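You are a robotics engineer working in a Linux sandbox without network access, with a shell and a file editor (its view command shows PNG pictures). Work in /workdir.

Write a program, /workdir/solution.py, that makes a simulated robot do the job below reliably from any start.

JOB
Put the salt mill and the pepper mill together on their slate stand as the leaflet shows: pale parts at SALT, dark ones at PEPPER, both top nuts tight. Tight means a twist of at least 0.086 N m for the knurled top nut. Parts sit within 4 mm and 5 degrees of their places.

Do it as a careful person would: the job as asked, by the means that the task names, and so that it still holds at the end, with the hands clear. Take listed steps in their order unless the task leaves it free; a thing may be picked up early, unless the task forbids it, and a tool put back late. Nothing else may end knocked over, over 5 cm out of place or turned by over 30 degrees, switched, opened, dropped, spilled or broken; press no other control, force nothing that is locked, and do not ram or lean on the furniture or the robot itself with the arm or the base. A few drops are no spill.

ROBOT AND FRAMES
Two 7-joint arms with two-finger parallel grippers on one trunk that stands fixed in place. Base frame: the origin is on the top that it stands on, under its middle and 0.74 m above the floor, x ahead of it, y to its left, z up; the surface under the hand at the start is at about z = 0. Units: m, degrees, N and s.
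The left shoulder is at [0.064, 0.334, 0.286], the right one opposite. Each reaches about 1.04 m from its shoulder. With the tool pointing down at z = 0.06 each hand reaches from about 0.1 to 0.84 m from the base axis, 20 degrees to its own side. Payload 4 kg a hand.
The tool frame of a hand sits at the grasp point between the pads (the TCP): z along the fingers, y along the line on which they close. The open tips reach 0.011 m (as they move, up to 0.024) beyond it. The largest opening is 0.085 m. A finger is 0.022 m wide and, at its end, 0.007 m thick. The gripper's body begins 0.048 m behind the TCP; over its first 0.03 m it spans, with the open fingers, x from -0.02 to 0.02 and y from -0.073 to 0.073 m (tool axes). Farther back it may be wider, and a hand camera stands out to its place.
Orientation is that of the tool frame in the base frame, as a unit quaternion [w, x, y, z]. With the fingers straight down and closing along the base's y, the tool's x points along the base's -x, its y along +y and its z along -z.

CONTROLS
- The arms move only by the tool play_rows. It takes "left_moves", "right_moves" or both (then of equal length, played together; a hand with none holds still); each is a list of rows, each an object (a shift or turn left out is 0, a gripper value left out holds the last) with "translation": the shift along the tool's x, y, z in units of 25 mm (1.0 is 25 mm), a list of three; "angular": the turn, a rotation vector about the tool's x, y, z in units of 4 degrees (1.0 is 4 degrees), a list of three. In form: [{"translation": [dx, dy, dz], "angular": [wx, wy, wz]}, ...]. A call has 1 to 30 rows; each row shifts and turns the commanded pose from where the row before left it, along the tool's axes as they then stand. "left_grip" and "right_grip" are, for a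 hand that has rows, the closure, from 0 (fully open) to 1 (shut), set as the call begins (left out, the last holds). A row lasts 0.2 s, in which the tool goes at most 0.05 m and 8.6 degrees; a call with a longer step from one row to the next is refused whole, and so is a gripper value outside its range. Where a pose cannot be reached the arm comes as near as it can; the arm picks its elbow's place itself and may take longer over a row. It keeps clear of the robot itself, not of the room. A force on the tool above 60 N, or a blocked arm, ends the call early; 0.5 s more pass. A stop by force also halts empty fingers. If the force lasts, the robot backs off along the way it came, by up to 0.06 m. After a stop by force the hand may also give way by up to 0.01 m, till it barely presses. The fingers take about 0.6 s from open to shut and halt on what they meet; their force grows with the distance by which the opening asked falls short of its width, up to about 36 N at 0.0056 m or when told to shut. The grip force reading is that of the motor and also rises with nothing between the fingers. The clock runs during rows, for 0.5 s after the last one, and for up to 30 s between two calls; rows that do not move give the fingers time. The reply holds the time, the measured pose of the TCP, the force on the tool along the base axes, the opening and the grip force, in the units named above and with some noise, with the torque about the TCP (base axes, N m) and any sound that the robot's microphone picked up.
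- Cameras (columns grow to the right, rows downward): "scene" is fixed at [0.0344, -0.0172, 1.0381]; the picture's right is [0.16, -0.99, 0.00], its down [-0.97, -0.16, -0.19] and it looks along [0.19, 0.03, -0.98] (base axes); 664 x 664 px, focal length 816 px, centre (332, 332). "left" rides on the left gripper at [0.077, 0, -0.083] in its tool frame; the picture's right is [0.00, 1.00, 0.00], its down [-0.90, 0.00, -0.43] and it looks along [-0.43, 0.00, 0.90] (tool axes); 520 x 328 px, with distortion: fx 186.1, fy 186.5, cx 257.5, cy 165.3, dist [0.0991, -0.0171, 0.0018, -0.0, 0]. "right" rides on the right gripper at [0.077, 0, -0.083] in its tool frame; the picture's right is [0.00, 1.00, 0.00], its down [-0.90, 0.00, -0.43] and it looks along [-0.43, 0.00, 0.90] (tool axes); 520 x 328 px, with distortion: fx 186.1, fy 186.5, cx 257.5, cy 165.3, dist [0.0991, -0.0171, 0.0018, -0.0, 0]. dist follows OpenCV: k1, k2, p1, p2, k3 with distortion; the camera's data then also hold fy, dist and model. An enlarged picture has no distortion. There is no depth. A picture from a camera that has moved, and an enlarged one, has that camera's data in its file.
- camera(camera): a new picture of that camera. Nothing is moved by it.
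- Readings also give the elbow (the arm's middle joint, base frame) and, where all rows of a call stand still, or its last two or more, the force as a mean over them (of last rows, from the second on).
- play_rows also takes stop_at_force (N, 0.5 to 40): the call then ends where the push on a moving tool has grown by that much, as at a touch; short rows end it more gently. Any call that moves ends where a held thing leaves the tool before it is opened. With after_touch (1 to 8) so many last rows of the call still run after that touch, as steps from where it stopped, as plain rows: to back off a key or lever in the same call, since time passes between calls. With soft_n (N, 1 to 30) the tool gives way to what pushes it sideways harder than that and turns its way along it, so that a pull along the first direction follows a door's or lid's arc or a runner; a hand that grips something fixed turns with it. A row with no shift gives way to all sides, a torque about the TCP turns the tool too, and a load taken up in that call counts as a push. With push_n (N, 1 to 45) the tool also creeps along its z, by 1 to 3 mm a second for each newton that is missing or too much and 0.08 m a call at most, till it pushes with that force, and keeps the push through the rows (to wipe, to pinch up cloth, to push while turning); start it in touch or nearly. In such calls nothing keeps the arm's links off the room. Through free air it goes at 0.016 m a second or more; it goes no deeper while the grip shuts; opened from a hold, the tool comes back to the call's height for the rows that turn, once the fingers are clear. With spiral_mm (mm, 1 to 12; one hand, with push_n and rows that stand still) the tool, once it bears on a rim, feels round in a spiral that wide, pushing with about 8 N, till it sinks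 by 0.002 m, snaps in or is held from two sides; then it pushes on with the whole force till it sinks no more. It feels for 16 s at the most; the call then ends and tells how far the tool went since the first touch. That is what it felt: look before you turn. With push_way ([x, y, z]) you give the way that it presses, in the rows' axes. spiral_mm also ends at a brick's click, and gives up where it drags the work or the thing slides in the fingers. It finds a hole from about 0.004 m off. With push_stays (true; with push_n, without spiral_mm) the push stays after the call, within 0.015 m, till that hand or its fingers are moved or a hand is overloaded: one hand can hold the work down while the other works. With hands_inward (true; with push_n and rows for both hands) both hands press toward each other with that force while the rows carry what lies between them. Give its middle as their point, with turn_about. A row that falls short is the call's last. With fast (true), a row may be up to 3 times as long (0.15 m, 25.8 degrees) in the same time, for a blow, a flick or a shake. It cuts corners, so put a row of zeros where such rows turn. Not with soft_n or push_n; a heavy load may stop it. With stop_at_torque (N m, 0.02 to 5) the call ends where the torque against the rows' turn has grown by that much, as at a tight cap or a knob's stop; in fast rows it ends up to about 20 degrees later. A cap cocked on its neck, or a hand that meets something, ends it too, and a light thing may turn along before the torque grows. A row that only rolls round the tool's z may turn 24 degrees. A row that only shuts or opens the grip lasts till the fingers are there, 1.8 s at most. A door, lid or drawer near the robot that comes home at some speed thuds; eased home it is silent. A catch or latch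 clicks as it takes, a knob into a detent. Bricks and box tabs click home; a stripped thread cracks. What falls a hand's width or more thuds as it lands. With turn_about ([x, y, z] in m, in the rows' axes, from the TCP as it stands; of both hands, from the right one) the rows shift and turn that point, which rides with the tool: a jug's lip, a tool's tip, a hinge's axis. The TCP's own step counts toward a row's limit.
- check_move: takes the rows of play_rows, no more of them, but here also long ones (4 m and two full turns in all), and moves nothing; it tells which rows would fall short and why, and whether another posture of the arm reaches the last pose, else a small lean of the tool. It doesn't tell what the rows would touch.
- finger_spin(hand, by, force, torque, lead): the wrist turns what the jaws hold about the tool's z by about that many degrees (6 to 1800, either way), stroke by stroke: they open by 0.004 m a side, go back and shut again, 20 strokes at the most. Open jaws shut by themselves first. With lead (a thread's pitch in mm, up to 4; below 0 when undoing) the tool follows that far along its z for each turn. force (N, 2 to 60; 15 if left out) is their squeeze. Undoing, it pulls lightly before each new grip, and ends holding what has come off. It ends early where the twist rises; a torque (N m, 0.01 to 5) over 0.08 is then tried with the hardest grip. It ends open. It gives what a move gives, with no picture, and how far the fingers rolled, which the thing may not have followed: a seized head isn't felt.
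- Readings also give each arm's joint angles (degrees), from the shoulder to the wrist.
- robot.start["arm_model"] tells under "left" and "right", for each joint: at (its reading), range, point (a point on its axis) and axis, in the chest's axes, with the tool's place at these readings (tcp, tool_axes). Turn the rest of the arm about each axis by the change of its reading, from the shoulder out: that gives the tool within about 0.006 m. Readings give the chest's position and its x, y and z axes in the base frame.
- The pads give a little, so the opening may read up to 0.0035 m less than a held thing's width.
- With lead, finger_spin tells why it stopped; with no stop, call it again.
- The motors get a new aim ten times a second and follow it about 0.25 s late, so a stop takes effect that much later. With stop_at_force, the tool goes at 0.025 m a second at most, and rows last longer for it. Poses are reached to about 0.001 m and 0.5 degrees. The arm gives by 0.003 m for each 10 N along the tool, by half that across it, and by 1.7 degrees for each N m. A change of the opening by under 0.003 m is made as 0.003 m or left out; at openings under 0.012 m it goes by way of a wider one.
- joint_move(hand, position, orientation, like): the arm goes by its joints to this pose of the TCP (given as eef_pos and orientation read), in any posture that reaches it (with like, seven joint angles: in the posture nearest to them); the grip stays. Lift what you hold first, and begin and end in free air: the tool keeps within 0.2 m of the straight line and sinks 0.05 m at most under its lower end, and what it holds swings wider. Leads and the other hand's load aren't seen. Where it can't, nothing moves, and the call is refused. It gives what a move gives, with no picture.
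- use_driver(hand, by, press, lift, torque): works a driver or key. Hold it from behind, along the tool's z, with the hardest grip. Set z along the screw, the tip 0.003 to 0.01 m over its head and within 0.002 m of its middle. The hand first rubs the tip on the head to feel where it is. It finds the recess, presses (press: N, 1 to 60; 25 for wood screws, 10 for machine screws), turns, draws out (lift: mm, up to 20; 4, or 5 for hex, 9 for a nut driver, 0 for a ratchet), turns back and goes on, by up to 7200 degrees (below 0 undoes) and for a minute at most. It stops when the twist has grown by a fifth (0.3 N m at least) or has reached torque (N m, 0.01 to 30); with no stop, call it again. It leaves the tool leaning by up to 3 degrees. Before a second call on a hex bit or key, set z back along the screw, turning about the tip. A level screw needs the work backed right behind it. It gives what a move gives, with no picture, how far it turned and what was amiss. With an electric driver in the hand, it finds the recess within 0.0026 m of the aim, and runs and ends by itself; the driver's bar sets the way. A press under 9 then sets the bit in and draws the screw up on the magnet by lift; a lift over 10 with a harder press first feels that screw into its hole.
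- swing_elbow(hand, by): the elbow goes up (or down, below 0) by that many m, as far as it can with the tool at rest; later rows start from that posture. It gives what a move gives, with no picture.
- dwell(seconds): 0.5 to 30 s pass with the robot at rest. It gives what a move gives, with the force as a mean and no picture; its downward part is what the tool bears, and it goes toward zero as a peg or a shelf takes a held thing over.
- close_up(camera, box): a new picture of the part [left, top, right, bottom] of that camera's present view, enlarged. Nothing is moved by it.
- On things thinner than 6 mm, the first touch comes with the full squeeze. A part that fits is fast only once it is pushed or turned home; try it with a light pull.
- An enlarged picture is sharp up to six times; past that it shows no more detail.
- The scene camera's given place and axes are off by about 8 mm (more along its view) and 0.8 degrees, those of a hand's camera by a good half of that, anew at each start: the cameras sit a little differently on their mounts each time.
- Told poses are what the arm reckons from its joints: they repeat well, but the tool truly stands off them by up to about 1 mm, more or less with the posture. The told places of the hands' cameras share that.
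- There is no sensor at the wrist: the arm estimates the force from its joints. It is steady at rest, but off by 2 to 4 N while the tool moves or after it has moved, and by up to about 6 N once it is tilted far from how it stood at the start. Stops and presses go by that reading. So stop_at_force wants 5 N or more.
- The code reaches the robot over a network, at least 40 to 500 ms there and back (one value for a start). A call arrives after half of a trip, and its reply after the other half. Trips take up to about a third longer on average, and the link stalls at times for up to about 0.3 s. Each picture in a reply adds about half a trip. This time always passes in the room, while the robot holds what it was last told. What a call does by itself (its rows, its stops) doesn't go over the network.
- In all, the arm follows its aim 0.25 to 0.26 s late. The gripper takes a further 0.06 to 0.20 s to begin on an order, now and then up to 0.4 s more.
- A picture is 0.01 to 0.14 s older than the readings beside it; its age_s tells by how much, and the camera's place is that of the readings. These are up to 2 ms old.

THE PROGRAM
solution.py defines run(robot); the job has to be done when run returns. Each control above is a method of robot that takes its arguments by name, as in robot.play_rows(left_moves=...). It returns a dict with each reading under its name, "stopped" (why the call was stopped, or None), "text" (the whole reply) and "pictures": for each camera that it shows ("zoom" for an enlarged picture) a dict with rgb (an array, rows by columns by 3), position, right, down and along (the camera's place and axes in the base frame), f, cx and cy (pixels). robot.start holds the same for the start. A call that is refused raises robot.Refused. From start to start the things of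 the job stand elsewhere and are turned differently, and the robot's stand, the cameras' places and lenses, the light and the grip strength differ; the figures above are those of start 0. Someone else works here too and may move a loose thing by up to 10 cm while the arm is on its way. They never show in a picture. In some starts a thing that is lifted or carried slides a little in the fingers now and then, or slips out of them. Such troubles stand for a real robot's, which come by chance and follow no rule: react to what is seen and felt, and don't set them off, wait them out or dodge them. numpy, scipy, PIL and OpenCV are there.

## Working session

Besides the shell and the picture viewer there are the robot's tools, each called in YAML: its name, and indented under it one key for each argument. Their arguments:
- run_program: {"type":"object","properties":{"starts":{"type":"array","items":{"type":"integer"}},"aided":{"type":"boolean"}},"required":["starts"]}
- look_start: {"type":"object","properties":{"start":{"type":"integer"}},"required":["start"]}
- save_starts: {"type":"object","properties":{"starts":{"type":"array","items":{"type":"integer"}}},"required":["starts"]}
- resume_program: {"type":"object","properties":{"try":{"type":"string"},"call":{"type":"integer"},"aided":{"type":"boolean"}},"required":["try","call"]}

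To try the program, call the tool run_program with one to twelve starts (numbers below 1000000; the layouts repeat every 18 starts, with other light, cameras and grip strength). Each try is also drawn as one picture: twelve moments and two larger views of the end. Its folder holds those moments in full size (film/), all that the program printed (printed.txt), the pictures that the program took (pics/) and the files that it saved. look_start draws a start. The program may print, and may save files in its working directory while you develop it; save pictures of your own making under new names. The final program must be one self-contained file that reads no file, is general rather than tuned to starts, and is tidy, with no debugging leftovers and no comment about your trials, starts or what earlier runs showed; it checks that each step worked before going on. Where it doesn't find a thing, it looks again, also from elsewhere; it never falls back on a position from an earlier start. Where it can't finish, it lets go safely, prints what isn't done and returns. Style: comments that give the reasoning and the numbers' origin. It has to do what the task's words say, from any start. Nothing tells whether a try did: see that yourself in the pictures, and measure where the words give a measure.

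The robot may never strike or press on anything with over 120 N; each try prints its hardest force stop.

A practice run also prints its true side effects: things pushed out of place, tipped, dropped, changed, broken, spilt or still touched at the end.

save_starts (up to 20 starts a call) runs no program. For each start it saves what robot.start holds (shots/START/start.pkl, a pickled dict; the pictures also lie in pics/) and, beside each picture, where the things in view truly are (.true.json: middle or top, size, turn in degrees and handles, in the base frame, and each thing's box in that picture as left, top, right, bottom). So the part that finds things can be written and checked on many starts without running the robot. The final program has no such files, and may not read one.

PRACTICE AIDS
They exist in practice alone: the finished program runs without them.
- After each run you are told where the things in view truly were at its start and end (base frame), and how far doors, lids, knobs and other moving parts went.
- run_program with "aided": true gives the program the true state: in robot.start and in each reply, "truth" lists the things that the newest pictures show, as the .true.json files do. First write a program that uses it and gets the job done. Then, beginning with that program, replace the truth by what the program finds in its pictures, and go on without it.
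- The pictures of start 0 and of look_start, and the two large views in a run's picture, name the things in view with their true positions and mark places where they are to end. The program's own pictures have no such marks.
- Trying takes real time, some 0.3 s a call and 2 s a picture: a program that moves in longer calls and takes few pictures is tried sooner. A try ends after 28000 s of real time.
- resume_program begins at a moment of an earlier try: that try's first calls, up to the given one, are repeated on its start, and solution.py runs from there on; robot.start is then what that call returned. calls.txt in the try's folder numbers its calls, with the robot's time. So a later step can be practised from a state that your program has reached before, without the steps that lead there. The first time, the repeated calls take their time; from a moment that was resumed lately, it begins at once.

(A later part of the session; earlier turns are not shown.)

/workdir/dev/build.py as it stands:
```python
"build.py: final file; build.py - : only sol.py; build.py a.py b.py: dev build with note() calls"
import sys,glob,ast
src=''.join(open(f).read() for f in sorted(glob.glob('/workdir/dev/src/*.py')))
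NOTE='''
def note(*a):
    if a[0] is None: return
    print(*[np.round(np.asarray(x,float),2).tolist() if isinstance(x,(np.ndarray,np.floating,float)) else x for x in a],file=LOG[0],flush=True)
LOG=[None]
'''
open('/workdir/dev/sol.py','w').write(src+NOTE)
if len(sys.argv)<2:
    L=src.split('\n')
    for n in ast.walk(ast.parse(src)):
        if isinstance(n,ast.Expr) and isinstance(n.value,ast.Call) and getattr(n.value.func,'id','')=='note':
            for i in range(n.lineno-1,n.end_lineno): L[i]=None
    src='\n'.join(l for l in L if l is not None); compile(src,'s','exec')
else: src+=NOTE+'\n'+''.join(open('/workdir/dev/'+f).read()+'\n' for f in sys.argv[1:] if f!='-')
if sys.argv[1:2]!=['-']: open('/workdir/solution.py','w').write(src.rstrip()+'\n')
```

```bash
cd /workdir/dev; cat src/70_mover.py
```

```text
# ---------------------------------------------------------------- moving among the things, and looking at them

class Thing:
    def __init__(self, shape, pose, shade=0.0):
        self.shape, self.pose, self.shade = shape, pose, shade
        self.mill = None                # for a part: the mill in which it is seated

    def middle(self):
        return self.pose.at(self.shape.height / 2)

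    def solids(self):
        return self.shape.solids(self.pose)


class Option:
    """A posture of one arm with the tool's pose in it, the number of that pose among those offered, and a cost."""

    def __init__(self, hand, q, pose, index, cost):
        self.hand, self.q, self.pose, self.index, self.cost = hand, q, pose, index, cost


class Mover(Body):
    """Takes the hands from place to place, clear of all that is known."""

    def __init__(self, robot):
        super().__init__(robot)
        self.things, self.bounds = [], []
        self.errors = {hand: np.zeros(6) for hand in HANDS}
        self.mounts = {hand: self.pose(hand).seeing(told_pose(robot.start["pictures"][hand])) for hand in HANDS}
        self.parked, self.berths = set(), {}        # the hands that are parked; where each arm was when last parked

    def thing_solids(self, but=None):
        return [solid for thing in self.things if thing is not but for solid in thing.solids()]

    def space(self, hand, opening=None, held=None, hold=None, later=False):
        """The room for one hand; `held` is a thing in it at the pose `hold`. `later` counts the other arm as parked."""
        other = self.berths[OTHER[hand]] if later else self.solids(OTHER[hand])
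        return Space(self.arms[hand], TRUNK + self.bounds + self.thing_solids(held) + other,
                     self.opening(hand) if opening is None else opening, held.shape.balls(hold) if hold else ())

    def options(self, hand, space, tcps, frames, costs=0.0, drop=0.0, below=None):
        """Ways to hold the tool at the poses and to go `drop` straight down from them (in the space `below`).

        Costs count like degrees of joint travel. The cheapest way comes first.
        """
        arm, below = self.arms[hand], below or space
        tcps, costs = np.broadcast_to(tcps, (len(frames), 3)), np.broadcast_to(costs, len(frames))
        room = space.way_room(tcps, frames, drop, below)
        fine = np.flatnonzero(room)
        if not len(fine):
            return []
        q, index = arm.inverse(tcps[fine], frames[fine], np.arange(-75, 76, 15))
        index, keep = fine[index], (arm.slack(q) > MARGIN) & arm.usual(q)
        q, index = q[keep], index[keep]
        slack, links = arm.slack(q), space.link_room(q)
        keep = links > 0.01
        if drop:
            depths = np.linspace(0, drop, int(drop / 0.03) + 2)[1:]
            postures, free = below.follow(q, [tcps[index] - depth * UP for depth in depths], [frames[index]] * len(depths))
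            keep, slack = keep & free, np.minimum(slack, arm.slack(postures[-1]))
        change = np.abs(q - self.joints(hand))
        cost = (costs[index] + change.max(1) / 2 + change.sum(1) / 6 + 3 * np.maximum(0, 30 - slack)
                + 6000 * np.maximum(0, 0.015 - room[index]) + 1500 * np.maximum(0, 0.04 - links))
        return [Option(hand, q[k], Pose(tcps[index[k]], frames[index[k]]), index[k], cost[k])
                for k in np.argsort(cost) if keep[k]]

    def travel(self, options, space, ceiling=0.75):
        """Goes to the first of the options to which there is a way, and returns it."""
        # A straight way to a posture that is nearly as good beats a winding way to the best one.
        near = [(option, 0) for option in options[:12] if option.cost < options[0].cost + 25]
        far = [(option, 600) for option in options[:3] + options[3::max(1, len(options) // 3)]]
        for option, attempts in near + far:
            hand, start = option.hand, self.joints(option.hand)
            path = space.route(start, option.q, ceiling, attempts)
            if path is None:
                continue
            self.parked.discard(hand)
            # In short hops the robot's own way between two postures is the one that was checked here.
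            hops = [q for a, b in zip([start] + path, path)
                    for q in np.linspace(a, b, int(np.abs(b - a).max() // 45) + 2)[1:]]
            if all(self.step(hand, q, option.pose if q is hops[-1] else None) for q in hops):
                return option
        raise NoWay("there is no free way")

    def step(self, hand, q, goal):
        """One short hop. Returns whether the arm has come to about the posture that was meant."""
        arm, start = self.arms[hand], self.joints(hand)
        tcps, frames, points, _ = arm.forward(np.linspace(start, q, int(np.abs(q - start).max() / 2) + 2))
        poses = list(map(Pose, tcps[1:-1], frames[1:-1])) + [goal or Pose(tcps[-1], frames[-1])]
        try:
            stop = self.hop(hand, q, poses[-1])
        except Trouble as why:          # refused: rows along the same way
            note("REFUSED", start, q, why)
            stop = self.glide(hand, polyline([self.aim[hand]] + poses, 0.03))
        self.insist(stop)
        off = length(arm.forward(self.joints(hand))[2][0, 3] - points[-1, 3])
        note("POSTURE" if off > 0.05 or np.abs(self.joints(hand) - q).max() > 25 else None, start, q, self.joints(hand), off)
        return off < 0.08 and np.abs(self.joints(hand) - q).max() < 45

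    def carry(self, hand, space, goals, drop=0.0, below=None):
        """Takes a load to one of the tool poses, from which it can go `drop` down. Returns the number of that pose.

        It goes the direct way and no higher than it must, as one carries anything that could fall.
        """
        start, (tcps, frames), below = self.aim[hand], stacked(goals), below or space
        room = space.way_room(tcps, frames, drop, below)
        costs = np.degrees(length(turn_between(start.frame, frames))) + 6000 * np.maximum(0, 0.015 - room)
        for index in [index for index in np.argsort(costs) if room[index]][:14]:
            way = self.low_way(space, start, goals[index])
            if way is None:
                continue
            onward = way + steps(goals[index], goals[index].raised(-drop), 0.03)
            postures, free = space.follow(self.joints(hand)[None], *stacked(onward))
            if free[0] and space.arm.slack(postures[len(way) - 1:, 0]).min() > 15:
                self.insist(self.glide(hand, way, rest=1))
                return index
        ceiling = max(start.origin[2], tcps[:, 2].max()) + 0.15
        return self.travel(self.options(hand, space, tcps, frames, 0.0, drop, below), space, ceiling).index

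    @staticmethod
    def low_way(space, start, goal):
        line = [start] + steps(start, goal, 0.02)
        (tcps, frames), lowest = stacked(line), min(start.origin[2], goal.origin[2])
        wanted = min(0.02, space.hand_room(tcps[[0, -1]], frames[[0, -1]]).min() - 0.001)
        tcps[1:-1, 2], tight = lowest, np.ones(len(line), bool)
        while True:
            tight[tight] = space.hand_room(tcps[tight], frames[tight]) < wanted
            if not tight.any():
                break
            tcps[tight, 2] += 0.015
            if tcps[:, 2].max() > 0.4:
                return None
        # The hand is up one step before an obstacle, and climbs by 3 cm a step.
        apart = np.abs(np.arange(len(line)) - np.arange(len(line))[:, None])
        heights = (tcps[:, 2] - 0.03 * np.maximum(apart - 1, 0)).max(1)
        corners = [start] + [pose.raised(height - pose.origin[2]) for pose, height in zip(line, heights)] + [goal]
        way = polyline(corners, 0.022)
        return way if space.hand_room(*stacked(way)).min() > min(wanted, 0.008) - 0.002 else None

    def park(self, hand):
        """High in front of its own shoulder, out of the other hand's way."""
        if hand not in self.parked:
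            side, space = np.sign(self.arms[hand].shoulder[1]), self.space(hand)
            places = np.repeat([[0.38, side * y, 0.4] for y in (0.4, 0.34, 0.28)], 12, 0)
            frames = tool_frame(np.tile(np.arange(0, 360, 30.0), 3))
            self.travel(self.options(hand, space, places, frames, np.repeat([0, 60, 120], 12)), space)
            self.parked.add(hand)
            self.berths[hand] = self.solids(hand)

    def hidden(self, hand, tcps, frames, target, size, room, but=None):
        """From which of the tool's poses the camera's line to the target, but for its last `size`, has not that room."""
        ways = unit(tcps + frames @ self.mounts[hand].origin - target)
        rays = target + np.arange(size, 0.16, 0.008)[:, None] * ways[:, None]
        return gap(TRUNK + column(self.arms[hand]) + self.thing_solids(but), rays, room) < 0

    def face(self, hand, target, distances, yaws, leans, costs=0.0, aside=0.0):
        """Brings the hand's camera to look at the target; the arguments list the poses to choose from."""
        distances, yaws, leans = (a.ravel() for a in np.broadcast_arrays(distances, yaws, leans))
        frames, mount, space = tool_frame(yaws, leans), self.mounts[hand], self.space(hand)
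        # The target lies 8 degrees above the picture's middle, away from the fingers, and at the slope `aside`.
        sight = mount.frame @ unit([aside, -0.14, 1])
        tcps = target - distances[:, None] * (frames @ sight) - frames @ mount.origin
        hidden = self.hidden(hand, tcps, frames, target, 0.045, 0.012)
        return self.travel(self.options(hand, space, tcps, frames, np.ravel(costs) + 150 * hidden), space)

    def look(self, hand, target, radius):
        """An enlarged view, from where the hand is, of what lies within `radius` of the target."""
        lens, mount = self.robot.start["pictures"][hand], self.mounts[hand]
        size = np.array(lens["rgb"].shape[1::-1])
        seen = mounted(self.pose(hand).carrying(mount), self.errors[hand]).local(target)
        slope = seen[:2] / max(seen[2], 0.02)
        square, (k1, k2) = min(slope @ slope, 3.0), lens["dist"][:2]
        middle = np.array([lens["cx"], lens["cy"]]) + lens["f"] * slope * (1 + k1 * square + k2 * square ** 2)
        half = size / 2 * np.clip(2 * lens["f"] * radius * (1 + square / 2) / max(seen[2], 0.02) / size[1], 1 / 6, 1)
        middle = np.clip(middle, half, size - half)
        try:
            picture = self.robot.close_up(camera=hand, box=[*(middle - half), *(middle + half)])["pictures"]["zoom"]
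        except self.robot.Refused as why:
            raise Trouble(f"close_up was refused: {why}")
        # The camera's place is reckoned from the TCP's, so that what is seen and what is commanded err alike.
        frame = told_pose(picture).frame
        told = Pose(self.pose(hand).origin + frame @ mount.frame.T @ mount.origin, frame)
        return View(picture, told, self.errors[hand], target).behind(TRUNK + self.solids("left") + self.solids("right"))
```

```bash
cd /workdir/dev; cat src/80_survey.py
```

```text
# ---------------------------------------------------------------- finding the things

# Share of a contour that must have an edge under it. A thing that is there gives 0.55 to 0.95, clutter up to 0.45.
MATCH = 0.5


def box(low, high):
    low, high = np.array(low, float), np.array(high, float)
    return Solid((low + high) / 2, (high - low) / 2)


def spun(yaws):
    return [Pose(np.zeros(3)).spun(yaw) for yaw in yaws]


class Surveyor(Mover):
    """Finds the stand, the leaflet and the parts, and learns how the cameras sit on the hands."""

    def __init__(self, robot):
        super().__init__(robot)
        self.stand = self.block = self.leaflet = self.sides = None
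        self.stands = {}            # the stand's pose as each arm reckons it; they differ by about a millimetre
        self.sockets = {}           # for each mill, its socket in the stand's frame
        self.strays = []            # places where something only looked like a part, with that part's shape
        self.rounds = 0
        self.fixed = TRUNK[:1] + column(self.arms["left"]) + column(self.arms["right"])

    def parts(self, shape=None):
        return [thing for thing in self.things if thing.shape in (PARTS if shape is None else [shape])]

    def loose(self, shape=None):
        return [part for part in self.parts(shape) if part.mill is None]

    def seat(self, hand, shape, mill):
        stand = self.stands[hand] if hand else self.stand.pose
        return Pose(stand.place(self.sockets[mill] + shape.seat * UP), stand.frame)

    def shaft_of(self, part):
        """The mill on whose socket or shaft the part sits, at whatever height; else None."""
        for mill in MILLS:
            off = part.pose.origin - self.seat(None, part.shape, mill).origin
            if part.pose.axis[2] > 0.8 and length(off[:2]) < 0.014 and off[2] > -0.006:
                return mill
        return None

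    def screened(self, views, but=None):
        solids = [solid for part in self.parts() if part is not but for solid in part.solids()]
        return [view.behind(solids) for view in views]

    def fence(self, unknown=False):
        """Keeps the arms out of all space that is not known to be free."""
        right, left = self.sides or (-0.3, 0.3)
        # Beside the parts there may be low things of other jobs; further out and ahead, walls.
        self.bounds = [box((-1, left, -1), (2, 2, 0.04)), box((-1, -2, -1), (2, right, 0.04)), box((0.66, -2, -1), (2, 2, 2)),
                       box((-1, max(0.46, left + 0.015), -1), (2, 2, 2)), box((-1, -2, -1), (2, min(-0.51, right - 0.05), 2))]
        if unknown:
            self.bounds.append(box((-1, -2, -1), (2, 2, 0.16)))         # no loose part is taller
        if self.leaflet is None:
            self.bounds.append(box((0.45, -2, -1), (2, 2, 0.3)))
        else:
            # A slab behind its leaning face, 5 cm too wide on either side; more leaflets may stand in line with it.
            face = self.leaflet.pose.carrying(Pose(np.zeros(3), turn([0, np.radians(20), 0])))
            self.bounds += [Solid(face.place([0.05, 0, 0.142]), (0.05, 0.26, 0.142), face.frame),
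                            box((face.origin[0] - 0.02, -2, -1), (2, right - 0.04, 0.3))]

    def overview(self):
        """Views from above that cover the table in front of the robot, from other sides and wider at each call."""
        views = {hand: [] for hand in HANDS}
        yaws, leans, distances = (a.ravel() for a in np.meshgrid(np.arange(0, 360, 30.0), [-12, 0, 15], [0.39, 0.45]))
        for hand, side in zip(HANDS, (1, -1)):
            self.park(OTHER[hand])
            for x, y in ((0.43, 0.3), (0.24, 0.3), (0.05, 0.3), (0.05, 0.1), (0.24, 0.1), (0.43, 0.1)):
                target = np.array([x, side * y, 0.02])
                costs = np.abs(wrap(yaws - azimuth(target) - 135 * self.rounds)) / 1.5 + np.abs(leans + 5) + 600 * distances
                with contextlib.suppress(NoWay):
                    self.face(hand, target, distances, yaws, leans, costs)
                    views[hand].append(self.look(hand, target, 0.19 if self.rounds else 0.16))
        self.rounds += 1
        return views

    def views_of(self, target, radius):
        """Close views of a place from three sides, by the hand that is at work or else by the nearer one."""
        yaws, leans, distances = (a.ravel() for a in np.meshgrid(np.arange(0, 360, 20.0), [-10, 8, 25], [0.2, 0.25, 0.32]))
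        views = []
        for hand in sorted(HANDS, key=lambda hand: length(self.arms[hand].shoulder - target) + 0.2 * (hand in self.parked)):
            costs = 2.5 * (25 - leans) + 800 * distances
            with contextlib.suppress(NoWay):
                while len(views) < 3:
                    self.park(OTHER[hand])
                    yaw = yaws[self.face(hand, target, distances, yaws, leans, costs).index]
                    costs = costs + 4 * np.maximum(0, 75 - np.abs(wrap(yaws - yaw)))
                    views.append(self.look(hand, target, radius))
        return views

    def survey(self):
        """Looks the whole table over, and brings what is known of it up to date."""
        for hand in HANDS:
            self.park(hand)
        self.fence(unknown=True)
        try:
            tiles = self.overview()
            views = tiles["left"] + tiles["right"]
            moved = not self.sockets or not self.still_there(views, self.stand)
            if moved:
                self.find_stand(views)
                for hand in HANDS[::-1]:
                    tiles[hand, "stand"] = self.learn_camera(hand, [], [(180, 0, 0.33, 0.6), (90, -10, 0.33, -0.6),
                                                                        (0, -30, 0.33, 0.6), (-90, 10, 0.34, -0.6)], 0.02)
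                    for view in tiles[hand]:
                        view.camera = mounted(view.told, self.errors[hand])
                    views += tiles[hand, "stand"]
                self.read_labels(tiles["left", "stand"] + tiles["right", "stand"])
            self.find_fixtures(views)
            self.find_standing_parts(views)
        finally:
            self.fence()
        # The hands go lower from here on, so the tall parts are sought first.
        self.find_other_parts(views, (BARREL, SPINDLE))
        for hand in HANDS if moved else ():
            self.learn_camera(hand, tiles[hand, "stand"], [(-135, 20, 0.22, 0), (135, 25, 0.22, 0), (45, -25, 0.2, 0),
                                                           (-45, 0, 0.2, 0)], 0.004)
        self.find_other_parts(views, (HEAD, RING, PLATE, NUT))

    def still_there(self, views, thing, least=0.4):
        pose, match, share = fit(self.screened(views, thing), thing.shape, thing.pose, on_table(0.003))
        note("still", thing.shape.name, match, share)
        return share < 0.3 or match > least

    def find_stand(self, views):
        spots, found = grid((0.1, -0.3), (0.5, 0.3), 0.005), []
        # One view at a time, since the cameras' errors, not yet known, set the views a centimetre apart.
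        for view in views:
            for _, pose in scan([view], STAND, spots, 0.005, spun(range(0, 360, 4)), 1):
                pose, match, share = fit([view], STAND, pose, anywhere(0.01) + twists(4 * UP))
                found.append((match * share, Pose(pose.origin * [1, 1, 0], pose.frame)))
        if not found or best_first(found)[0][0] < 0.4:
            raise Trouble("the stand was not found")
        if self.stand is None:
            self.stand = Thing(STAND, best_first(found)[0][1])
            self.things.append(self.stand)
        self.place_stand(best_first(found)[0][1])

    def place_stand(self, pose):
        for part in self.parts():
            if part.mill:
                part.pose = pose.carrying(self.stand.pose.seeing(part.pose))
        self.stand.pose = pose

    def learn_camera(self, hand, views, poses, doubt):
        """Adds views of the stand from (yaw, lean, distance, sideways slope), and calibrates the camera on them all."""
        views, target = list(views), self.stand.pose.at(0.03)
        yaws, leans = np.meshgrid([0, 15, -15, 30, -30], [0, 12, -12, 25])
        self.park(OTHER[hand])
        for yaw, lean, distance, aside in poses:
            with contextlib.suppress(NoWay):
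                self.face(hand, target, distance, yaw + yaws, lean + leans, 2 * np.abs(yaws) + 3 * np.abs(leans), aside)
                views.append(self.look(hand, target, 0.075))
        error, pose, count = calibrate(self.screened(views), self.stand.pose, self.errors[hand], doubt)
        note("camera", hand, count, len(views), error[:3] * 1e3, np.degrees(error[3:]), pose.origin * 1e3)
        if count < 3:
            raise Trouble("too few views of the stand agree")
        self.errors[hand], self.stands[hand] = error, pose
        self.place_stand(Pose(pose.origin * [1, 1, 0], pose.frame))
        for view in views:
            view.camera = mounted(view.told, error)
        return views

    def read_labels(self, views):
        """SALT is printed on a pale label, PEPPER on a dark one."""
        patch = grid((-0.009, -0.026), (0.01, 0.027), 0.003)
        shades = [np.median(np.hstack([view.brightness(self.stand.pose.place(label + patch)) for view in views]))
                  for label in LABELS]
        note("labels", *shades)
        self.sockets = dict(zip(MILLS, SOCKETS[np.argsort(shades)[::-1]]))

    def find_fixtures(self, views):
        """The leaflet and the spindle block, which the hands must keep off."""
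        for name, shape, spots, yaws in (("leaflet", LEAFLET, grid((0.35, -0.3), (0.7, 0.3), 0.005), np.arange(-24, 25, 1.5)),
                                         ("block", BLOCK, grid((0.05, -0.35), (0.55, 0.35), 0.005), range(0, 180, 5))):
            thing = getattr(self, name)
            if thing is None or not self.still_there(views, thing):
                for _, pose in scan(views, shape, spots, 0.005, spun(yaws), 1):
                    pose, match, _ = fit(views, shape, pose, on_table(0.006) + twists(3 * UP))
                    note(name, pose.origin * 1e3, azimuth(pose.frame[:, 0]), match)
                    if match > MATCH:
                        setattr(self, name, Thing(shape, pose))
        self.things = [thing for thing in (self.stand, self.block) if thing] + self.parts()

    def spots(self, shape, reach, step):
        """Where a part of that shape could be, within `reach` to either side of the stand: heights of its support."""
        spots = grid((-0.06, self.stand.pose.origin[1] - reach), (0.66, self.stand.pose.origin[1] + reach), step)
        free = gap(self.fixed, spots[:, None], 0.0) > 0
        for slab in filter(None, (self.stand, self.block)):
            spots[(np.abs(slab.pose.local(spots)) < slab.shape.size)[:, :2].all(1), 2] = slab.shape.height
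        if self.leaflet:
            behind, aside, _ = self.leaflet.pose.local(spots).T
            free &= (behind < 0) | (np.abs(aside) > LEAFLET.radius)
        for part in self.loose():
            free &= length((spots - part.middle())[:, :2]) > min(part.shape.radius, 0.02) + 0.004
        shafts = []
        for mill, socket in self.sockets.items():
            foot = self.stand.pose.place(socket)
            free &= length((spots - foot)[:, :2]) > 0.02
            if sum(part.mill == mill for part in self.parts()) == PARTS.index(shape):
                shafts += [foot + height * UP for height in np.arange(shape.seat, 0.04 if shape is SPINDLE else TIP, step)]
        return np.vstack([spots[free], *shafts])

    def add_part(self, views, shape, pose):
        part = Thing(shape, levelled(shape, pose), shade(views, shape, pose))
        self.things.append(part)
        right, left = self.sides or self.stand.pose.origin[1] + np.array([-0.25, 0.25])
        self.sides = min(right, part.middle()[1] - 0.06), max(left, part.middle()[1] + 0.06)

    def find_standing_parts(self, views):
        """Forgets the parts that have gone from their places, and adds those that plainly stand on the table."""
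        first = not self.parts()
        for part in [part for part in self.loose() if not self.still_there(views, part)]:
            self.things.remove(part)
        # Large parts come first, since their rims and holes could pass for the small ones.
        for shape in (BARREL, HEAD, SPINDLE, RING, PLATE, NUT) if first else ():
            clear, spots = self.screened(views), self.spots(shape, 0.345, 0.003)
            for _, pose in scan(clear, shape, spots[spots[:, 2] == 0], 0.003, spun([0]), 2):
                pose, match, _ = fit(clear, shape, pose, on_table(0.004))
                note("found", shape.name, pose.origin * 1e3, match)
                if match > MATCH:
                    self.add_part(clear, shape, pose)

    def find_other_parts(self, views, shapes):
        """Parts that have been moved or have fallen may lie any way, so each likely place is looked at closely."""
        for shape in shapes:
            if len(self.parts(shape)) == 2:
                continue
            step = np.clip(shape.extent / 4, 0.004, 0.006)
            spots = self.spots(shape, 0.55, step)
            spots = spots[gap(self.bounds, spots[:, None] + 0.06 * UP, 0.0) > 0.01]
            for place in [place for stray, place in self.strays if stray is shape]:
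                spots = spots[length((spots - place)[:, :2]) > 0.012]
            likely = self.possible(shape, likely_poses(self.screened(views), shape, spots, step, 3))
            # Of two that look alike, the one nearer the stand is likelier to belong to this job.
            likely = best_first((match - 0.4 * abs(pose.origin[1] - self.stand.pose.origin[1]), pose) for match, pose in likely)
            tried = []
            for match, pose in likely:
                middle = pose.at(shape.height / 2)
                if len(self.parts(shape)) < 2 and len(tried) < 4 and all(length(middle - place) > 0.025 for place in tried):
                    note("likely", shape.name, middle * 1e3, angle_between(pose.axis, UP), match)
                    tried.append(middle)
                    if not self.inspect(shape, pose):
                        self.strays.append((shape, middle))
            self.fence()

    def possible(self, shape, likely):
        """Leaves out the poses that reach into the robot, or that are only a second reading of a known part."""
        def free(pose):
            others = self.loose() if self.shaft_of(Thing(shape, pose)) else self.parts()
            solids = [solid for part in others for solid in part.solids()] + self.fixed
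            # The solids are up to 4 mm larger than what they cover, and a part may lean on them.
            return (gap(solids, pose.at(shape.height / 2)[None, None], 0.006)[0] > 0
                    and gap(solids, shape.balls(pose)[None, :, :3], -0.004)[0] > 0)

        return [(match, pose) for match, pose in likely if free(pose)]

    def inspect(self, shape, pose):
        """Looks closely at where a part is thought to be; if one is there, in whatever pose, it is added to the things."""
        middle, guess = pose.at(shape.height / 2), Thing(shape, pose)
        self.things.append(guess)
        try:
            views = self.screened(self.views_of(middle, shape.extent + 0.02), guess)
        finally:
            self.things.remove(guess)
        spots = self.spots(shape, 0.55, 0.003)
        likely = likely_poses(views, shape, spots[length((spots - middle)[:, :2]) < 0.018], 0.003, 1)
        expected, match, share = fit(views, shape, pose, anywhere(0.004) + tipped(pose, 4), shape.height / 2)
        likely = best_first(self.possible(shape, likely + [(match * min(1, 2 * share) + 0.02, expected)]))
        note("inspect", shape.name, (expected.origin - pose.origin) * 1e3, match, share,
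             [(round(angle_between(p.axis, UP)), round(float(m), 2)) for m, p in likely[:5]])
        # From so near a part gives 0.63 or more, and a mere look-alike must not be taken.
        found = bool(likely) and likely[0][0] > MATCH + 0.05
        if found:
            self.add_part(views, shape, likely[0][1])
        return found


def levelled(shape, pose):
    """The same place in a frame whose y is level; a part that stands within 2 degrees of upright counts as upright."""
    axis = pose.axis if angle_between(pose.axis, UP) > 2 else UP
    if shape is RING and axis[2] < 0:           # it is the same either way up
        axis = -axis
    return Pose(pose.at(shape.height / 2) - shape.height / 2 * axis, frame_about(axis))
```

```bash
cd /workdir/dev; cat src/85_grasp.py
```

```text
# ---------------------------------------------------------------- taking parts up and putting them down

HOVER = 0.06                # the hand stops this far above a grasp, where its camera sees the part between the fingers
SPINS = np.arange(0, 360, 15.0)
# How high a part's underside is held before it goes down: over the shaft's tip, and for those with a narrow hole
# high enough for the camera to see that tip past them.
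ABOVE = {SPINDLE: 0.08, RING: TIP + 0.026, BARREL: TIP + 0.026, PLATE: TIP + 0.05, HEAD: TIP + 0.07, NUT: TIP + 0.035}
# Tilts at which a part may be put down on the way to being upright. From those under 80 it settles upright by itself.
RESTS = {SPINDLE: (0, 96), RING: (0, 90), BARREL: (0, 90, 180), PLATE: (0, 70, 90, 180), HEAD: (0, 45, 70, 100, 180),
         NUT: (0, 90, 180)}
# Ways to grasp, from the surest to those for tight places: whether something may hide the part from the hand's camera,
# how much wider than the part the fingers open, and how far the pads are set off sideways.
MANNERS = [(False, 0.024, 0), (True, 0.024, 0)] + [(True, 0.012, aside) for aside in (0, 0.007, -0.007)]


def hold_for(shape, grip, slant, limits, offset):
    """The part's pose in the tool frame, with the tool at `slant` to its axis; None if the pads cannot hold it so.

    Of the pads, 22 by 37 mm, as much as possible lies on the band `grip`. `limits` are pairs of a direction in the
    part's frame and how far that way from the part's origin the pads may reach.
    """
    frame, middle, band = tool_frame(0, slant), grip[:2].mean(), np.linspace(grip[0], grip[1], 11)[:, None]
    asides = [offset] if offset else np.arange(-9, 9.1, 0.5) / 1000
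    aside, deep = (a.ravel() for a in np.meshgrid(asides, np.arange(-2, 22.1, 0.5) / 1000))
    across, along = aside + (band - middle) * frame[2, 0], deep - (band - middle) * frame[2, 2]
    margin = np.minimum(np.minimum(along, 0.037 - along), 0.011 - np.abs(across))
    quality = np.clip(margin / 0.005, 0, 1).mean(0) - 2 * np.abs(deep - 0.016) - 2 * np.abs(aside)
    fine = margin.max(0) > 0.003
    for way, room in limits:
        x, _, z = way @ frame
        fine &= middle * way[2] + 0.011 * abs(x) - aside * x + deep * z <= room + 1e-6
    if not fine.any():
        return None
    best = np.argmax(quality + 9 * fine)
    return Pose(middle * UP - frame @ [aside[best], 0, fingertip(shape.width(grip)) - deep[best]], frame).inverse()


def holding(poses, hold):
    """The tool's poses that put the part at these."""
    return [pose.carrying(hold.inverse()) for pose in poses]


class Grasp:
    """How a part is to be taken, and where to: `rest` is None for its seat, else its tilt on the table."""

    def __init__(self, hand, part, grip, slant, hold, spins, rest, play):
        self.hand, self.part, self.slant, self.hold, self.spins, self.rest = hand, part, slant, hold, spins, rest
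        self.width = part.shape.width(grip)
        self.opening = min(self.width + play, FULL_OPENING)
        self.hidden = None          # for each spin: whether the part is hidden from the hand's camera

    def tools(self):
        return holding([self.part.pose.spun(spin) for spin in self.spins], self.hold)


class Handler(Surveyor):
    """Picks parts up, and puts them down where and how the next grasp needs them."""

    def __init__(self, robot):
        super().__init__(robot)
        self.grasp = None           # set while a hand is down at a part or holds it
        self.way_out = 0.0          # the height to which that hand must rise before it may move aside

    def lift_for(self, part):
        return max(0.04, ABOVE[part.shape] - part.pose.origin[2]) if self.shaft_of(part) else 0.04

    def hover_for(self, part):
        return max(HOVER, self.lift_for(part))

    def threaded(self, part):
        """Whether it is a nut that has taken its thread; lifting it would pull the whole mill up."""
        return part.shape is NUT and self.shaft_of(part) is not None and part.pose.origin[2] < NUT.seat + THREAD - 0.0015

    def grasps(self, hand, part, rest, blind, play, offset):
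        """The grasps that keep the pads off the table here and off what lies under the part at its next place."""
        shape, pose, tilt = part.shape, part.pose, angle_between(part.pose.axis, UP)
        slants = [0] if shape is NUT and rest is None else range(-150, 151, 5 if tilt > 20 or shape is RING else 10)
        # A part that has to be turned over is taken near its middle, where its weight twists it least.
        grips = sorted(shape.grips, key=lambda grip: (tilt > 45) * abs(grip[0] + grip[1] - shape.height))
        for slant in sorted(slants, key=lambda slant: (abs(slant) - tilt) ** 2 + (abs(slant) - (rest or 0)) ** 2):
            frames = np.array([pose.spun(spin).frame for spin in SPINS]) @ tool_frame(0, slant)
            fine = (np.abs(frames[:, 2, 1]) < 0.08) & (frames[:, 2, 2] < min(-0.35, frames[:, 2, 2].min() + 0.1))
            if not fine.any() or abs(abs(slant) - (rest or 0)) > (90 if rest is None else 65):
                continue
            for grip in grips:
                limits = [(-pose.spun(spin).frame[2], pose.origin[2] - shape.lowest(pose) - 0.0025) for spin in SPINS[fine]]
                if rest is None:
                    limits.append((-UP, -grip[2]))
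                else:                       # on the table it may be let go 4 mm early
                    resting = shape.resting(rest).spun(180 * (slant > 0))
                    limits.append((-resting.frame[2], resting.origin[2] + 0.002))
                hold = hold_for(shape, grip, slant, limits, offset)
                if hold:
                    grasp = Grasp(hand, part, grip, slant, hold, SPINS[fine], rest, play)
                    tcps, tools = stacked(grasp.tools())
                    hidden = self.hidden(hand, tcps + self.hover_for(part) * UP, tools, part.middle(), 0.025, 0.003, part)
                    grasp.spins, grasp.hidden = grasp.spins[blind | ~hidden], hidden[blind | ~hidden]
                    if len(grasp.spins):
                        yield grasp

    def spaces(self, grasp, later=False):
        """The room for the hand with the part in it, and for the hand by itself."""
        return (self.space(grasp.hand, grasp.opening, grasp.part, grasp.hold, later),
                self.space(grasp.hand, grasp.opening, grasp.part, None, later))

    def over_seat(self, grasp, mill, spins=SPINS):
        """The tool's poses above the part's seat, and how far it has to go down from them."""
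        shape = grasp.part.shape
        drop = ABOVE[shape] - shape.seat
        return holding([self.seat(grasp.hand, shape, mill).raised(drop).spun(spin) for spin in spins], grasp.hold), drop

    def over_table(self, grasp):
        """The same for free places on the table, near where the part is."""
        part, (right, left) = grasp.part, self.sides
        spots = grid((0.15, right + 0.08), (0.45, left - 0.08), 0.02)
        room = np.minimum(gap(TRUNK + self.bounds + self.thing_solids(part), spots[:, None] + 0.01 * UP, 0.0), 0.1)
        costs, poses = length(spots - part.middle()) - 8 * room, []
        for _ in range(3):
            spot = spots[np.argmin(costs)]
            costs = costs + 0.5 * (length(spots - spot) < 0.07)
            spot = spot + self.stands[grasp.hand].origin[2] * UP
            yaws = SPINS[::2]
            if abs(abs(grasp.slant) - grasp.rest) < 25 and 45 < grasp.rest < 135:
                # Left lying, it is easiest to stand up next if its top points to the shoulder.
                yaws = azimuth(self.arms[grasp.hand].shoulder - spot) + np.arange(-60, 61, 30)
            poses += [part.shape.resting(grasp.rest, yaw).spun(180 * (grasp.slant > 0)).moved(spot) for yaw in yaws]
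        tools = holding(poses, grasp.hold)
        pads = min(tools[0].place([x, 0, fingertip(grasp.width)])[2] for x in (-0.011, 0.011))
        return [tool.raised(HOVER + max(0, 0.002 - pads)) for tool in tools], HOVER

    def plan(self, part, mill, failed):
        """A grasp that takes the part to its seat; failing that, one that leaves it less tilted or in more room.

        Grasps like those in `failed` are offered last.
        """
        tilt, drop, stays = angle_between(part.pose.axis, UP), self.hover_for(part), self.threaded(part)
        rests = [None] + [rest for rest in RESTS[part.shape] if not stays and rest < tilt + 15]
        hands = sorted(HANDS, key=lambda hand: length(self.arms[hand].shoulder - part.middle()))
        failed = [(grasp.rest, grasp.hand) for grasp in failed]
        for manner, rest, hand in sorted(itertools.product(MANNERS, rests, hands), key=lambda way: failed.count(way[1:])):
            for grasp in self.grasps(hand, part, rest, *manner):
                tcps, frames = stacked(grasp.tools())
                if self.options(hand, self.space(hand, grasp.opening, later=True), tcps + drop * UP, frames, 0.0, drop):
                    goals, down = self.over_seat(grasp, mill) if rest is None else self.over_table(grasp)
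                    loaded, empty = self.spaces(grasp, later=True)
                    if stays or self.options(hand, loaded, *stacked(goals), 0.0, down, empty):
                        return grasp
        raise NoWay(f"the {part.shape.name} cannot be reached")

    def shots(self, hand, shape, pose):
        """Views of a part from where the hand is. The long spindle gets a second one of its foot."""
        views = [self.look(hand, pose.at(shape.height / 2), shape.extent + 0.014)]
        return views + ([self.look(hand, pose.at(0.02), 0.03)] if shape is SPINDLE else [])

    def check_neighbours(self, hand, part):
        """Before the hand goes down among them: the tall things round about must still be where they were."""
        tool = self.pose(hand)
        gripper = Solid(tool.place([0, 0, -0.04]), (0.014, 0.08, 0.06), tool.frame)
        views = [self.look(hand, part.middle(), 0.3).behind([gripper])]
        for other in self.loose():
            if other is not part and other.shape.height > 0.03 and length(other.middle() - part.middle()) < 0.2:
                if not self.still_there(views, other, 0.25):       # far off in one wide view, little shows
                    raise Trouble(f"a {other.shape.name} nearby has been moved")

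    def locate(self, hand, part):
        """Where exactly the part under the hand lies now."""
        shape, pose = part.shape, part.pose
        views = self.screened(self.shots(hand, shape, pose), part)
        # One view tells no heights; a part that stands on the table has the table's.
        if pose.axis[2] > 0.999 and abs(pose.origin[2]) < 0.004:
            pose = pose.raised(self.stands[hand].origin[2] - pose.origin[2])
        freedoms = on_table(0.008) + ([] if abs(pose.axis[2]) > 0.95 else twists(8 * UP))
        pose, match, share = fit(views, shape, pose, freedoms, shape.height / 2)
        note("pick", shape.name, hand, (pose.origin - part.pose.origin) * 1e3, match, share)
        if match < MATCH - 0.05:
            raise Trouble(f"the {shape.name} is no longer where it was")
        return pose

    def close_on(self, grasp):
        """Goes over the part, looks at it again, goes down and shuts the fingers."""
        hand, part, shape, drop = grasp.hand, grasp.part, grasp.part.shape, self.hover_for(grasp.part)
        note("grasp", shape.name, hand, grasp.slant, grasp.rest, grasp.hidden.any(), grasp.hold.local(np.zeros(3))[2] * 1e3)
        self.park(OTHER[hand])
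        self.grip(hand, grasp.opening)
        space, (tcps, frames) = self.space(hand), stacked(grasp.tools())
        index = self.travel(self.options(hand, space, tcps + drop * UP, frames, 100.0 * grasp.hidden, drop), space).index
        if not grasp.hidden[index]:
            part.pose = self.locate(hand, part)
        self.check_neighbours(hand, part)
        tool = grasp.tools()[index]
        self.line(hand, tool.raised(drop))
        self.grasp, self.way_out = grasp, tool.origin[2] + drop
        self.line(hand, tool, 0.008, stop_at_force=12, rest=1)
        if length(self.pose(hand).origin - tool.origin) > 0.003:
            raise Trouble(f"the fingers met something on the way down to the {shape.name}")
        self.grip(hand, 0)
        # The fingers bring the part to their middle.
        grasp.hold = self.pose(hand).seeing(part.pose.spun(grasp.spins[index]))
        grasp.hold.origin[1] -= grasp.hold.at(grasp.hold.local(np.zeros(3))[2])[1]
        note("  grip", self.opening(hand) * 1e3, grasp.width * 1e3, (self.pose(hand).origin - tool.origin) * 1e3)
        self.check_grip(grasp)

    def check_grip(self, grasp):
        # The pads give by up to 3.5 mm.
        if not max(grasp.width - 0.005, 0.003) < self.opening(grasp.hand) < grasp.width + 0.004:
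            raise Trouble(f"the {grasp.part.shape.name} is not in the fingers")

    def pick(self, grasp):
        self.close_on(grasp)
        lift = self.lift_for(grasp.part)
        self.way_out = self.aim[grasp.hand].origin[2] + lift
        self.insist(self.line(grasp.hand, self.aim[grasp.hand].raised(lift), 0.008))
        self.check_grip(grasp)

    def bring(self, grasp, goals, drop=0.0):
        """Carries the part to one of the tool's poses; returns the number of that one."""
        self.way_out, (loaded, empty) = 0.0, self.spaces(grasp)
        index = self.carry(grasp.hand, loaded, goals, drop, empty)
        grasp.part.pose = self.pose(grasp.hand).carrying(grasp.hold)
        self.way_out = self.aim[grasp.hand].origin[2]
        self.check_grip(grasp)
        return index

    def set_down(self, grasp):
        goals, drop = self.over_table(grasp)
        goal = goals[self.bring(grasp, goals, drop)]
        self.line(grasp.hand, goal.raised(0.012 - drop), 0.008, stop_at_force=8) \
            or self.line(grasp.hand, goal.raised(-drop), 0.002, stop_at_force=6, rest=1)
        self.release(grasp)

    def release(self, grasp):
        """Opens the fingers and rises. The part is then no longer among the things until it has been seen again."""
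        grasp.part.pose = self.pose(grasp.hand).carrying(grasp.hold)
        self.grip(grasp.hand, grasp.opening)
        self.rise(grasp.hand)
        self.things.remove(grasp.part)
        self.grasp = None

    def rise(self, hand):
        aim = self.aim[hand]
        if self.way_out > aim.origin[2] + 0.002:
            return self.line(hand, aim.raised(self.way_out - aim.origin[2]), 0.012)
        return None

    def let_go(self):
        """After trouble: whatever the hand still holds goes gently onto the table, and the hand goes up."""
        grasp = self.grasp
        if grasp is None:
            return
        hand = grasp.hand
        if grasp.width / 2 < self.opening(hand) < grasp.opening - 0.006:
            with contextlib.suppress(Trouble):
                self.rise(hand)
                for grasp.rest in (0, 90):
                    with contextlib.suppress(NoWay):
                        return self.set_down(grasp)
            if self.opening(hand) > grasp.width / 2:
                # No free place can be reached: straight down, until the part or the fingers touch.
                self.way_out = max(self.way_out, self.aim[hand].origin[2])
                self.line(hand, self.aim[hand].raised(-self.aim[hand].origin[2]), 0.003, stop_at_force=6)
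        self.release(grasp)
```

```bash
cd /workdir/dev; cat src/90_job.py; cat k.py; python3 build.py k.py
```

```text
# ---------------------------------------------------------------- the job

PITCH = 1.0                 # mm a turn
TORQUE = 0.2                # well over the 0.086 N m asked for, since the twist is only read to about 0.1 N m


class Assembler(Handler):
    """Puts the parts on the stand, one after the other."""

    def square_foot(self, grasp):
        """Learns how the spindle's square foot is turned in the hand; the other hand looks at it from the side."""
        viewer, part, scores = OTHER[grasp.hand], grasp.part, []
        # In front of the trunk and above the other spindle, neither arm has to reach across the other.
        shown = Pose([0.31, 0.06 * np.sign(self.arms[grasp.hand].shoulder[1]), TIP + 0.02])
        self.bring(grasp, holding([shown.spun(spin) for spin in SPINS], grasp.hold))
        yaws, leans, distances = (a.ravel() for a in np.meshgrid(np.arange(0, 360, 10.0), [70, 60, 50], [0.17, 0.21]))
        costs = 4 * (70 - leans) + 800 * distances
        with contextlib.suppress(NoWay):
            # A clear view scores 0.5 to 0.75, so it takes two that agree to reach 1.
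            while len(scores) < 4 and np.sum(scores, 0).max() < 1:
                yaw = yaws[self.face(viewer, part.pose.at(0.008), distances, yaws, leans, costs).index]
                costs = costs + 8 * np.maximum(0, 25 - np.abs(wrap(yaws - yaw, 90)))
                view = self.look(viewer, part.pose.at(0.015), 0.025)
                pose, match, _ = fit([view], SPINDLE, part.pose, anywhere(0.006))
                scores.append(foot_scores(view, pose))
                note("  foot", yaw, (pose.origin - part.pose.origin) * 1e3, match, scores[-1].argmax(), scores[-1].max())
        self.park(viewer)
        if not scores:
            raise Trouble("the spindle's foot could not be seen")
        grasp.hold = grasp.hold.spun(np.argmax(np.sum(scores, 0)))

    def check_hold(self, grasp):
        """Looks how the part lies in the fingers now, since it may have slid on the way."""
        shape, tool = grasp.part.shape, self.pose(grasp.hand)
        pose, across = tool.carrying(grasp.hold), tool.frame[:, 1]
        views = self.shots(grasp.hand, shape, pose)
        pivot, ahead = pose.local(tool.origin)[2], np.cross(across, pose.axis)
        # One view can hardly tell a slide along the axis from one toward the camera, so it takes clear signs of one.
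        firm = fit(views, shape, pose, shifts(0.003 * ahead, 0.001 * across) + twists(3 * across, ahead), pivot)
        slid = fit(views, shape, pose, shifts(0.008 * ahead, 0.001 * across, 0.01 * pose.axis)
                   + twists(15 * across, 2 * ahead), pivot, 8000)
        seen, match, _ = slid if slid[1] > firm[1] + 0.06 else firm
        note("  held", *[x for p, m, _ in (firm, slid) for x in (tool.frame.T @ (p.origin - pose.origin) * 1e3,
             np.degrees(turn_between(pose.frame, p.frame)) @ tool.frame[:, :2], m)])
        if match < MATCH - 0.05:
            raise Trouble(f"the {shape.name} lies askew in the fingers")
        grasp.hold, grasp.part.pose = tool.seeing(seen), seen

    def sight(self, grasp, mill):
        """Where the part must enter and where it is to sit, seen from the same place as the part itself."""
        hand, shape = grasp.hand, grasp.part.shape
        seat = self.seat(hand, shape, mill)
        if shape is SPINDLE:
            views = [self.look(hand, seat.origin, 0.045).behind(grasp.part.solids())]
            stand, match, _ = fit(views, STAND, self.stands[hand], on_table(0.003))
            note("  socket", (stand.origin - self.stands[hand].origin) * 1e3, match)
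            if match < MATCH - 0.1:
                raise Trouble("the socket is not where it was")
            seat = seat.moved(stand.origin - self.stands[hand].origin)
        if shape in (SPINDLE, RING, BARREL):
            return seat.origin, seat
        # The spindle has some play in its socket, which leaves its tip up to 2 mm off the middle.
        spindle = self.seat(hand, SPINDLE, mill)
        stack = {part.shape: part for part in self.parts() if part.mill == mill}
        views = self.screened([self.look(hand, spindle.at(SPINDLE.height - 0.008), 0.016)], stack[SPINDLE])
        seen, match, _ = fit(views, SPINDLE, spindle, tipped(spindle, 1.2))
        lean = (seen.at(SPINDLE.height) - spindle.at(SPINDLE.height)) * (match > MATCH)
        barrel = self.stand.pose.local(stack[BARREL].pose.at(BARREL.height)) - self.sockets[mill]
        note("  tip", lean * 1e3, match, barrel * 1e3)
        # The plate is centred by the barrel's bore, head and nut by the shaft.
        return seat.origin + lean, Pose(seat.place(barrel * [1, 1, 0]) if shape is PLATE else seat.origin + lean, seat.frame)

    def lower(self, grasp, entry, seat, reach):
        """Lowers the part until it bears; returns whether it is on its seat, or so near that it will drop onto it.

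        Where it meets a rim, it is offered again `reach` to six sides, first along the line of sight.
        """
        hand, shape = grasp.hand, grasp.part.shape
        sides = azimuth(self.pose(hand).frame[:, 1]) + np.array([90, 270, 150, 330, 210, 30])

        def tools(heights, offset=0.0):
            # Once it is on the shaft, the part goes over from the tip's place to the middle of its seat.
            shares = np.interp(seat.origin[2] + np.array(heights), [TIP - 0.04, TIP - 0.012], [0, 1])
            return holding([seat.moved(share * (entry - seat.origin) * [1, 1, 0] + offset + height * UP)
                            for share, height in zip(shares, heights)], grasp.hold)

        height = (SOCKET_RIM if shape is SPINDLE else TIP) + 0.006 - seat.origin[2]
        for tool in tools([ABOVE[shape] - seat.origin[2], height]):
            self.insist(self.line(hand, tool, 0.01))
        for offset in (np.zeros(3), *reach * heading(sides)):
            # The arm stops 0.25 s late, so it creeps where the part enters and where it lands.
            heights = [height]
            while heights[-1] > -0.002:
                heights.append(heights[-1] - (0.003 if 0.012 < heights[-1] < height - 0.018 else 0.0013))
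            way = tools(heights, offset)
            self.glide(hand, way[:1], rest=1)
            stop = self.glide(hand, way[1:], stop_at_force=7)
            self.check_grip(grasp)
            left = self.pose(hand).carrying(grasp.hold).origin[2] - seat.origin[2]
            note("  down", offset[:2] * 1e3, left * 1e3, self.force(hand), bool(stop))
            if left < 0.002:
                return True
            height = left + 0.003
            self.glide(hand, tools([height], offset))
        # Still a little high at every offset: it has slid in the fingers, or these are what bears.
        return left < 0.0045 and shape is not NUT and not self.glide(hand, tools([left]), rest=1)

    def put_on(self, grasp, mill):
        shape = grasp.part.shape
        for reach in (0.0012, 0.0022, 0.003):       # the holes forgive a millimetre or more
            spins = SPINS
            if shape is SPINDLE:
                self.square_foot(grasp)
                spins = SPINS[::6]
            spin = spins[self.bring(grasp, *self.over_seat(grasp, mill, spins))]
            self.check_hold(grasp)
            entry, seat = self.sight(grasp, mill)
            if self.lower(grasp, entry, seat.spun(spin).raised(THREAD * (shape is NUT)), reach):
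                return
            self.rise(grasp.hand)
        raise Trouble(f"the {shape.name} does not go onto its seat")

    def tighten(self, grasp):
        """Runs the nut down its thread. Returns whether the twist rose, and rose again within a stroke on a second try."""
        hand, tool = grasp.hand, self.pose(grasp.hand)
        nut = tool.carrying(grasp.hold)
        centre = nut.at(nut.local(tool.origin)[2])
        lowest = self.stands[hand].origin[2] + NUT.seat + 0.0025 + fingertip(grasp.width)     # the tips stay off the head
        grasp.opening, felt = grasp.width + 0.016, False
        with contextlib.suppress(Trouble):
            for _ in range(7):
                stop = self.call(hand, "finger_spin", hand=hand, by=900, force=15, torque=TORQUE, lead=PITCH)
                tool = self.pose(hand)
                note("  spin", stop, self.now.get("fingers rolled"), (tool.origin - centre) * 1e3, (tool.origin[2] - lowest) * 1e3)
                if stop and "twist" not in stop:
                    break
                if stop and felt and abs(self.now["fingers rolled"]) < 120:
                    return True
                felt = bool(stop)
                # The tool wanders by a millimetre or two in the strokes, so it is set over the nut again.
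                self.line(hand, Pose([*centre[:2], max(tool.origin[2], lowest)], tool_frame(azimuth(tool.frame[:, 0]))))
        return False

    def is_home(self, part, mill):
        # Somewhat inside the 4 mm and 5 degrees asked for, as they are only measured to about 1 mm and 1 degree.
        off = part.pose.origin - self.seat(None, part.shape, mill).origin
        note("  home?", off * 1e3, angle_between(part.pose.axis, UP))
        return length(off) < 0.0033 and angle_between(part.pose.axis, UP) < (8 if part.shape is NUT else 4.2)

    def choose(self, shape, mill, attempt):
        """The loose part that is to go into this mill."""
        parts = self.loose(shape)
        if shape in SHADED:
            # Pale parts are at least 1.6 times as bright as the table, dark ones darker than it.
            parts.sort(key=lambda part: part.shade, reverse=mill == "salt")
            if len(self.parts(shape)) < 2:
                parts = [part for part in parts if (part.shade > 0.15) == (mill == "salt")]
            parts = parts[:1]
        if not parts:
            raise Trouble(f"no {shape.name} was found")
        socket = self.seat(None, shape, mill).origin
        parts.sort(key=lambda part: (self.shaft_of(part) != mill, -(part.middle() - self.stand.pose.origin) @ (socket - self.stand.pose.origin)))
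        return parts[0 if self.shaft_of(parts[0]) == mill else attempt // 2 % len(parts)]

    def fit_part(self, shape, mill):
        """Goes on until a part of that shape is seen to sit in the mill, looking round again after any trouble."""
        tight, troubles, failed = shape is not NUT, 0, []
        for _ in range(16):
            grasp = None
            try:
                part = self.choose(shape, mill, troubles)
                if tight and self.shaft_of(part) == mill and self.is_home(part, mill):
                    part.mill = mill
                    note("DONE", shape.name, mill, self.now["clock"])
                    return
                grasp = self.plan(part, mill, failed)
                if self.threaded(part):
                    self.close_on(grasp)
                else:
                    self.pick(grasp)
                    if grasp.rest is None:
                        self.put_on(grasp, mill)
                if grasp.rest is not None:
                    self.set_down(grasp)
                else:
                    if shape is NUT:
                        tight = self.tighten(grasp)
                    self.release(grasp)
                    if shape is NUT:
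                        part.pose = self.seat(None, NUT, mill)
                if not self.inspect(shape, part.pose):
                    raise Trouble(f"the {shape.name} is not where it was put")
            except Trouble as why:
                print(f"{mill} mill, {shape.name}: {why}; looking again")
                note("TROUBLE", self.now["clock"], why)
                troubles += 1
                if grasp and isinstance(why, NoWay):
                    failed.append(grasp)
                if troubles == 8:
                    break
                self.look_round()
        raise Trouble(f"the {shape.name} could not be fitted")

    def look_round(self):
        for tries_left in (2, 1, 0):
            try:
                self.let_go()
                return self.survey()
            except Trouble as why:
                note("survey failed", why)
                if not tries_left:
                    raise

    def assemble(self):
        for hand in HANDS:
            self.line(hand, self.aim[hand].raised(max(0, 0.37 - self.aim[hand].origin[2])), 0.03)
        self.fence()
        self.look_round()
        for shape in PARTS:
            for mill in MILLS:
                self.fit_part(shape, mill)

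    def undone(self):
        return [f"{shape.name} of the {mill} mill" for shape in PARTS for mill in MILLS
                if all(part.mill != mill for part in self.parts(shape))]

    def finish(self):
        for step in (self.let_go, lambda: self.park("left"), lambda: self.park("right")):
            with contextlib.suppress(Trouble):
                step()


def run(robot):
    job = Assembler(robot)
    try:
        job.assemble()
    except Trouble as why:
        print(f"Stopped: {why}.")
    job.finish()
    undone = job.undone()
    print("Not done: " + ", ".join(undone) + "." if undone else "Both mills are put together, with their top nuts tight.")
import pickle,time,zlib,resource
np.set_printoptions(precision=2,suppress=True,linewidth=200)
def run(robot):
    LOG[0]=open('notes.txt','w'); job=Assembler(robot); shots=open('shots.pkl','wb'); look=job.look
    def look2(hand,target,radius):
        import sys
        got=[]; r0=job.robot
        class R:
            def __getattr__(_,k): return getattr(r0,k)
            def close_up(_,**k): got.append(r0.close_up(**k)); return got[0]
        job.robot=R()
        try: v=look(hand,target,radius)
        finally: job.robot=r0
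        f=sys._getframe(1); f=f.f_back if f.f_code.co_name.startswith(('<','shots')) else f
        g=job.grasp; P=lambda p:(p.origin,p.frame)
        pickle.dump(dict(tag=f.f_code.co_name,hand=hand,pic=got[0]['pictures']['zoom'],now={k:x for k,x in job.now.items() if k not in('pictures','arm_model','truth')},told=P(v.told),screen=zlib.compress(v.screen.astype('float16').tobytes()),clock=job.now['clock'],target=target,err=job.errors[hand],
            things=[(t.shape.name,P(t.pose),t.mill,t.shade) for t in job.things],grasp=g and (g.part.shape.name,g.hand,P(g.hold)),stands={h:P(p) for h,p in job.stands.items()},sides=job.sides),shots); shots.flush()
        return v
    job.look=look2
    if 'meddle' in globals(): meddle(job,robot)
    try:
        try: job.assemble()
        except Trouble as why: print(f"Stopped: {why}.")
        job.finish(); print('undone',job.undone(),'clock',job.now['clock'],'cpu',time.process_time(),'rss',resource.getrusage(0).ru_maxrss//1000)
    finally: shots.close()
```

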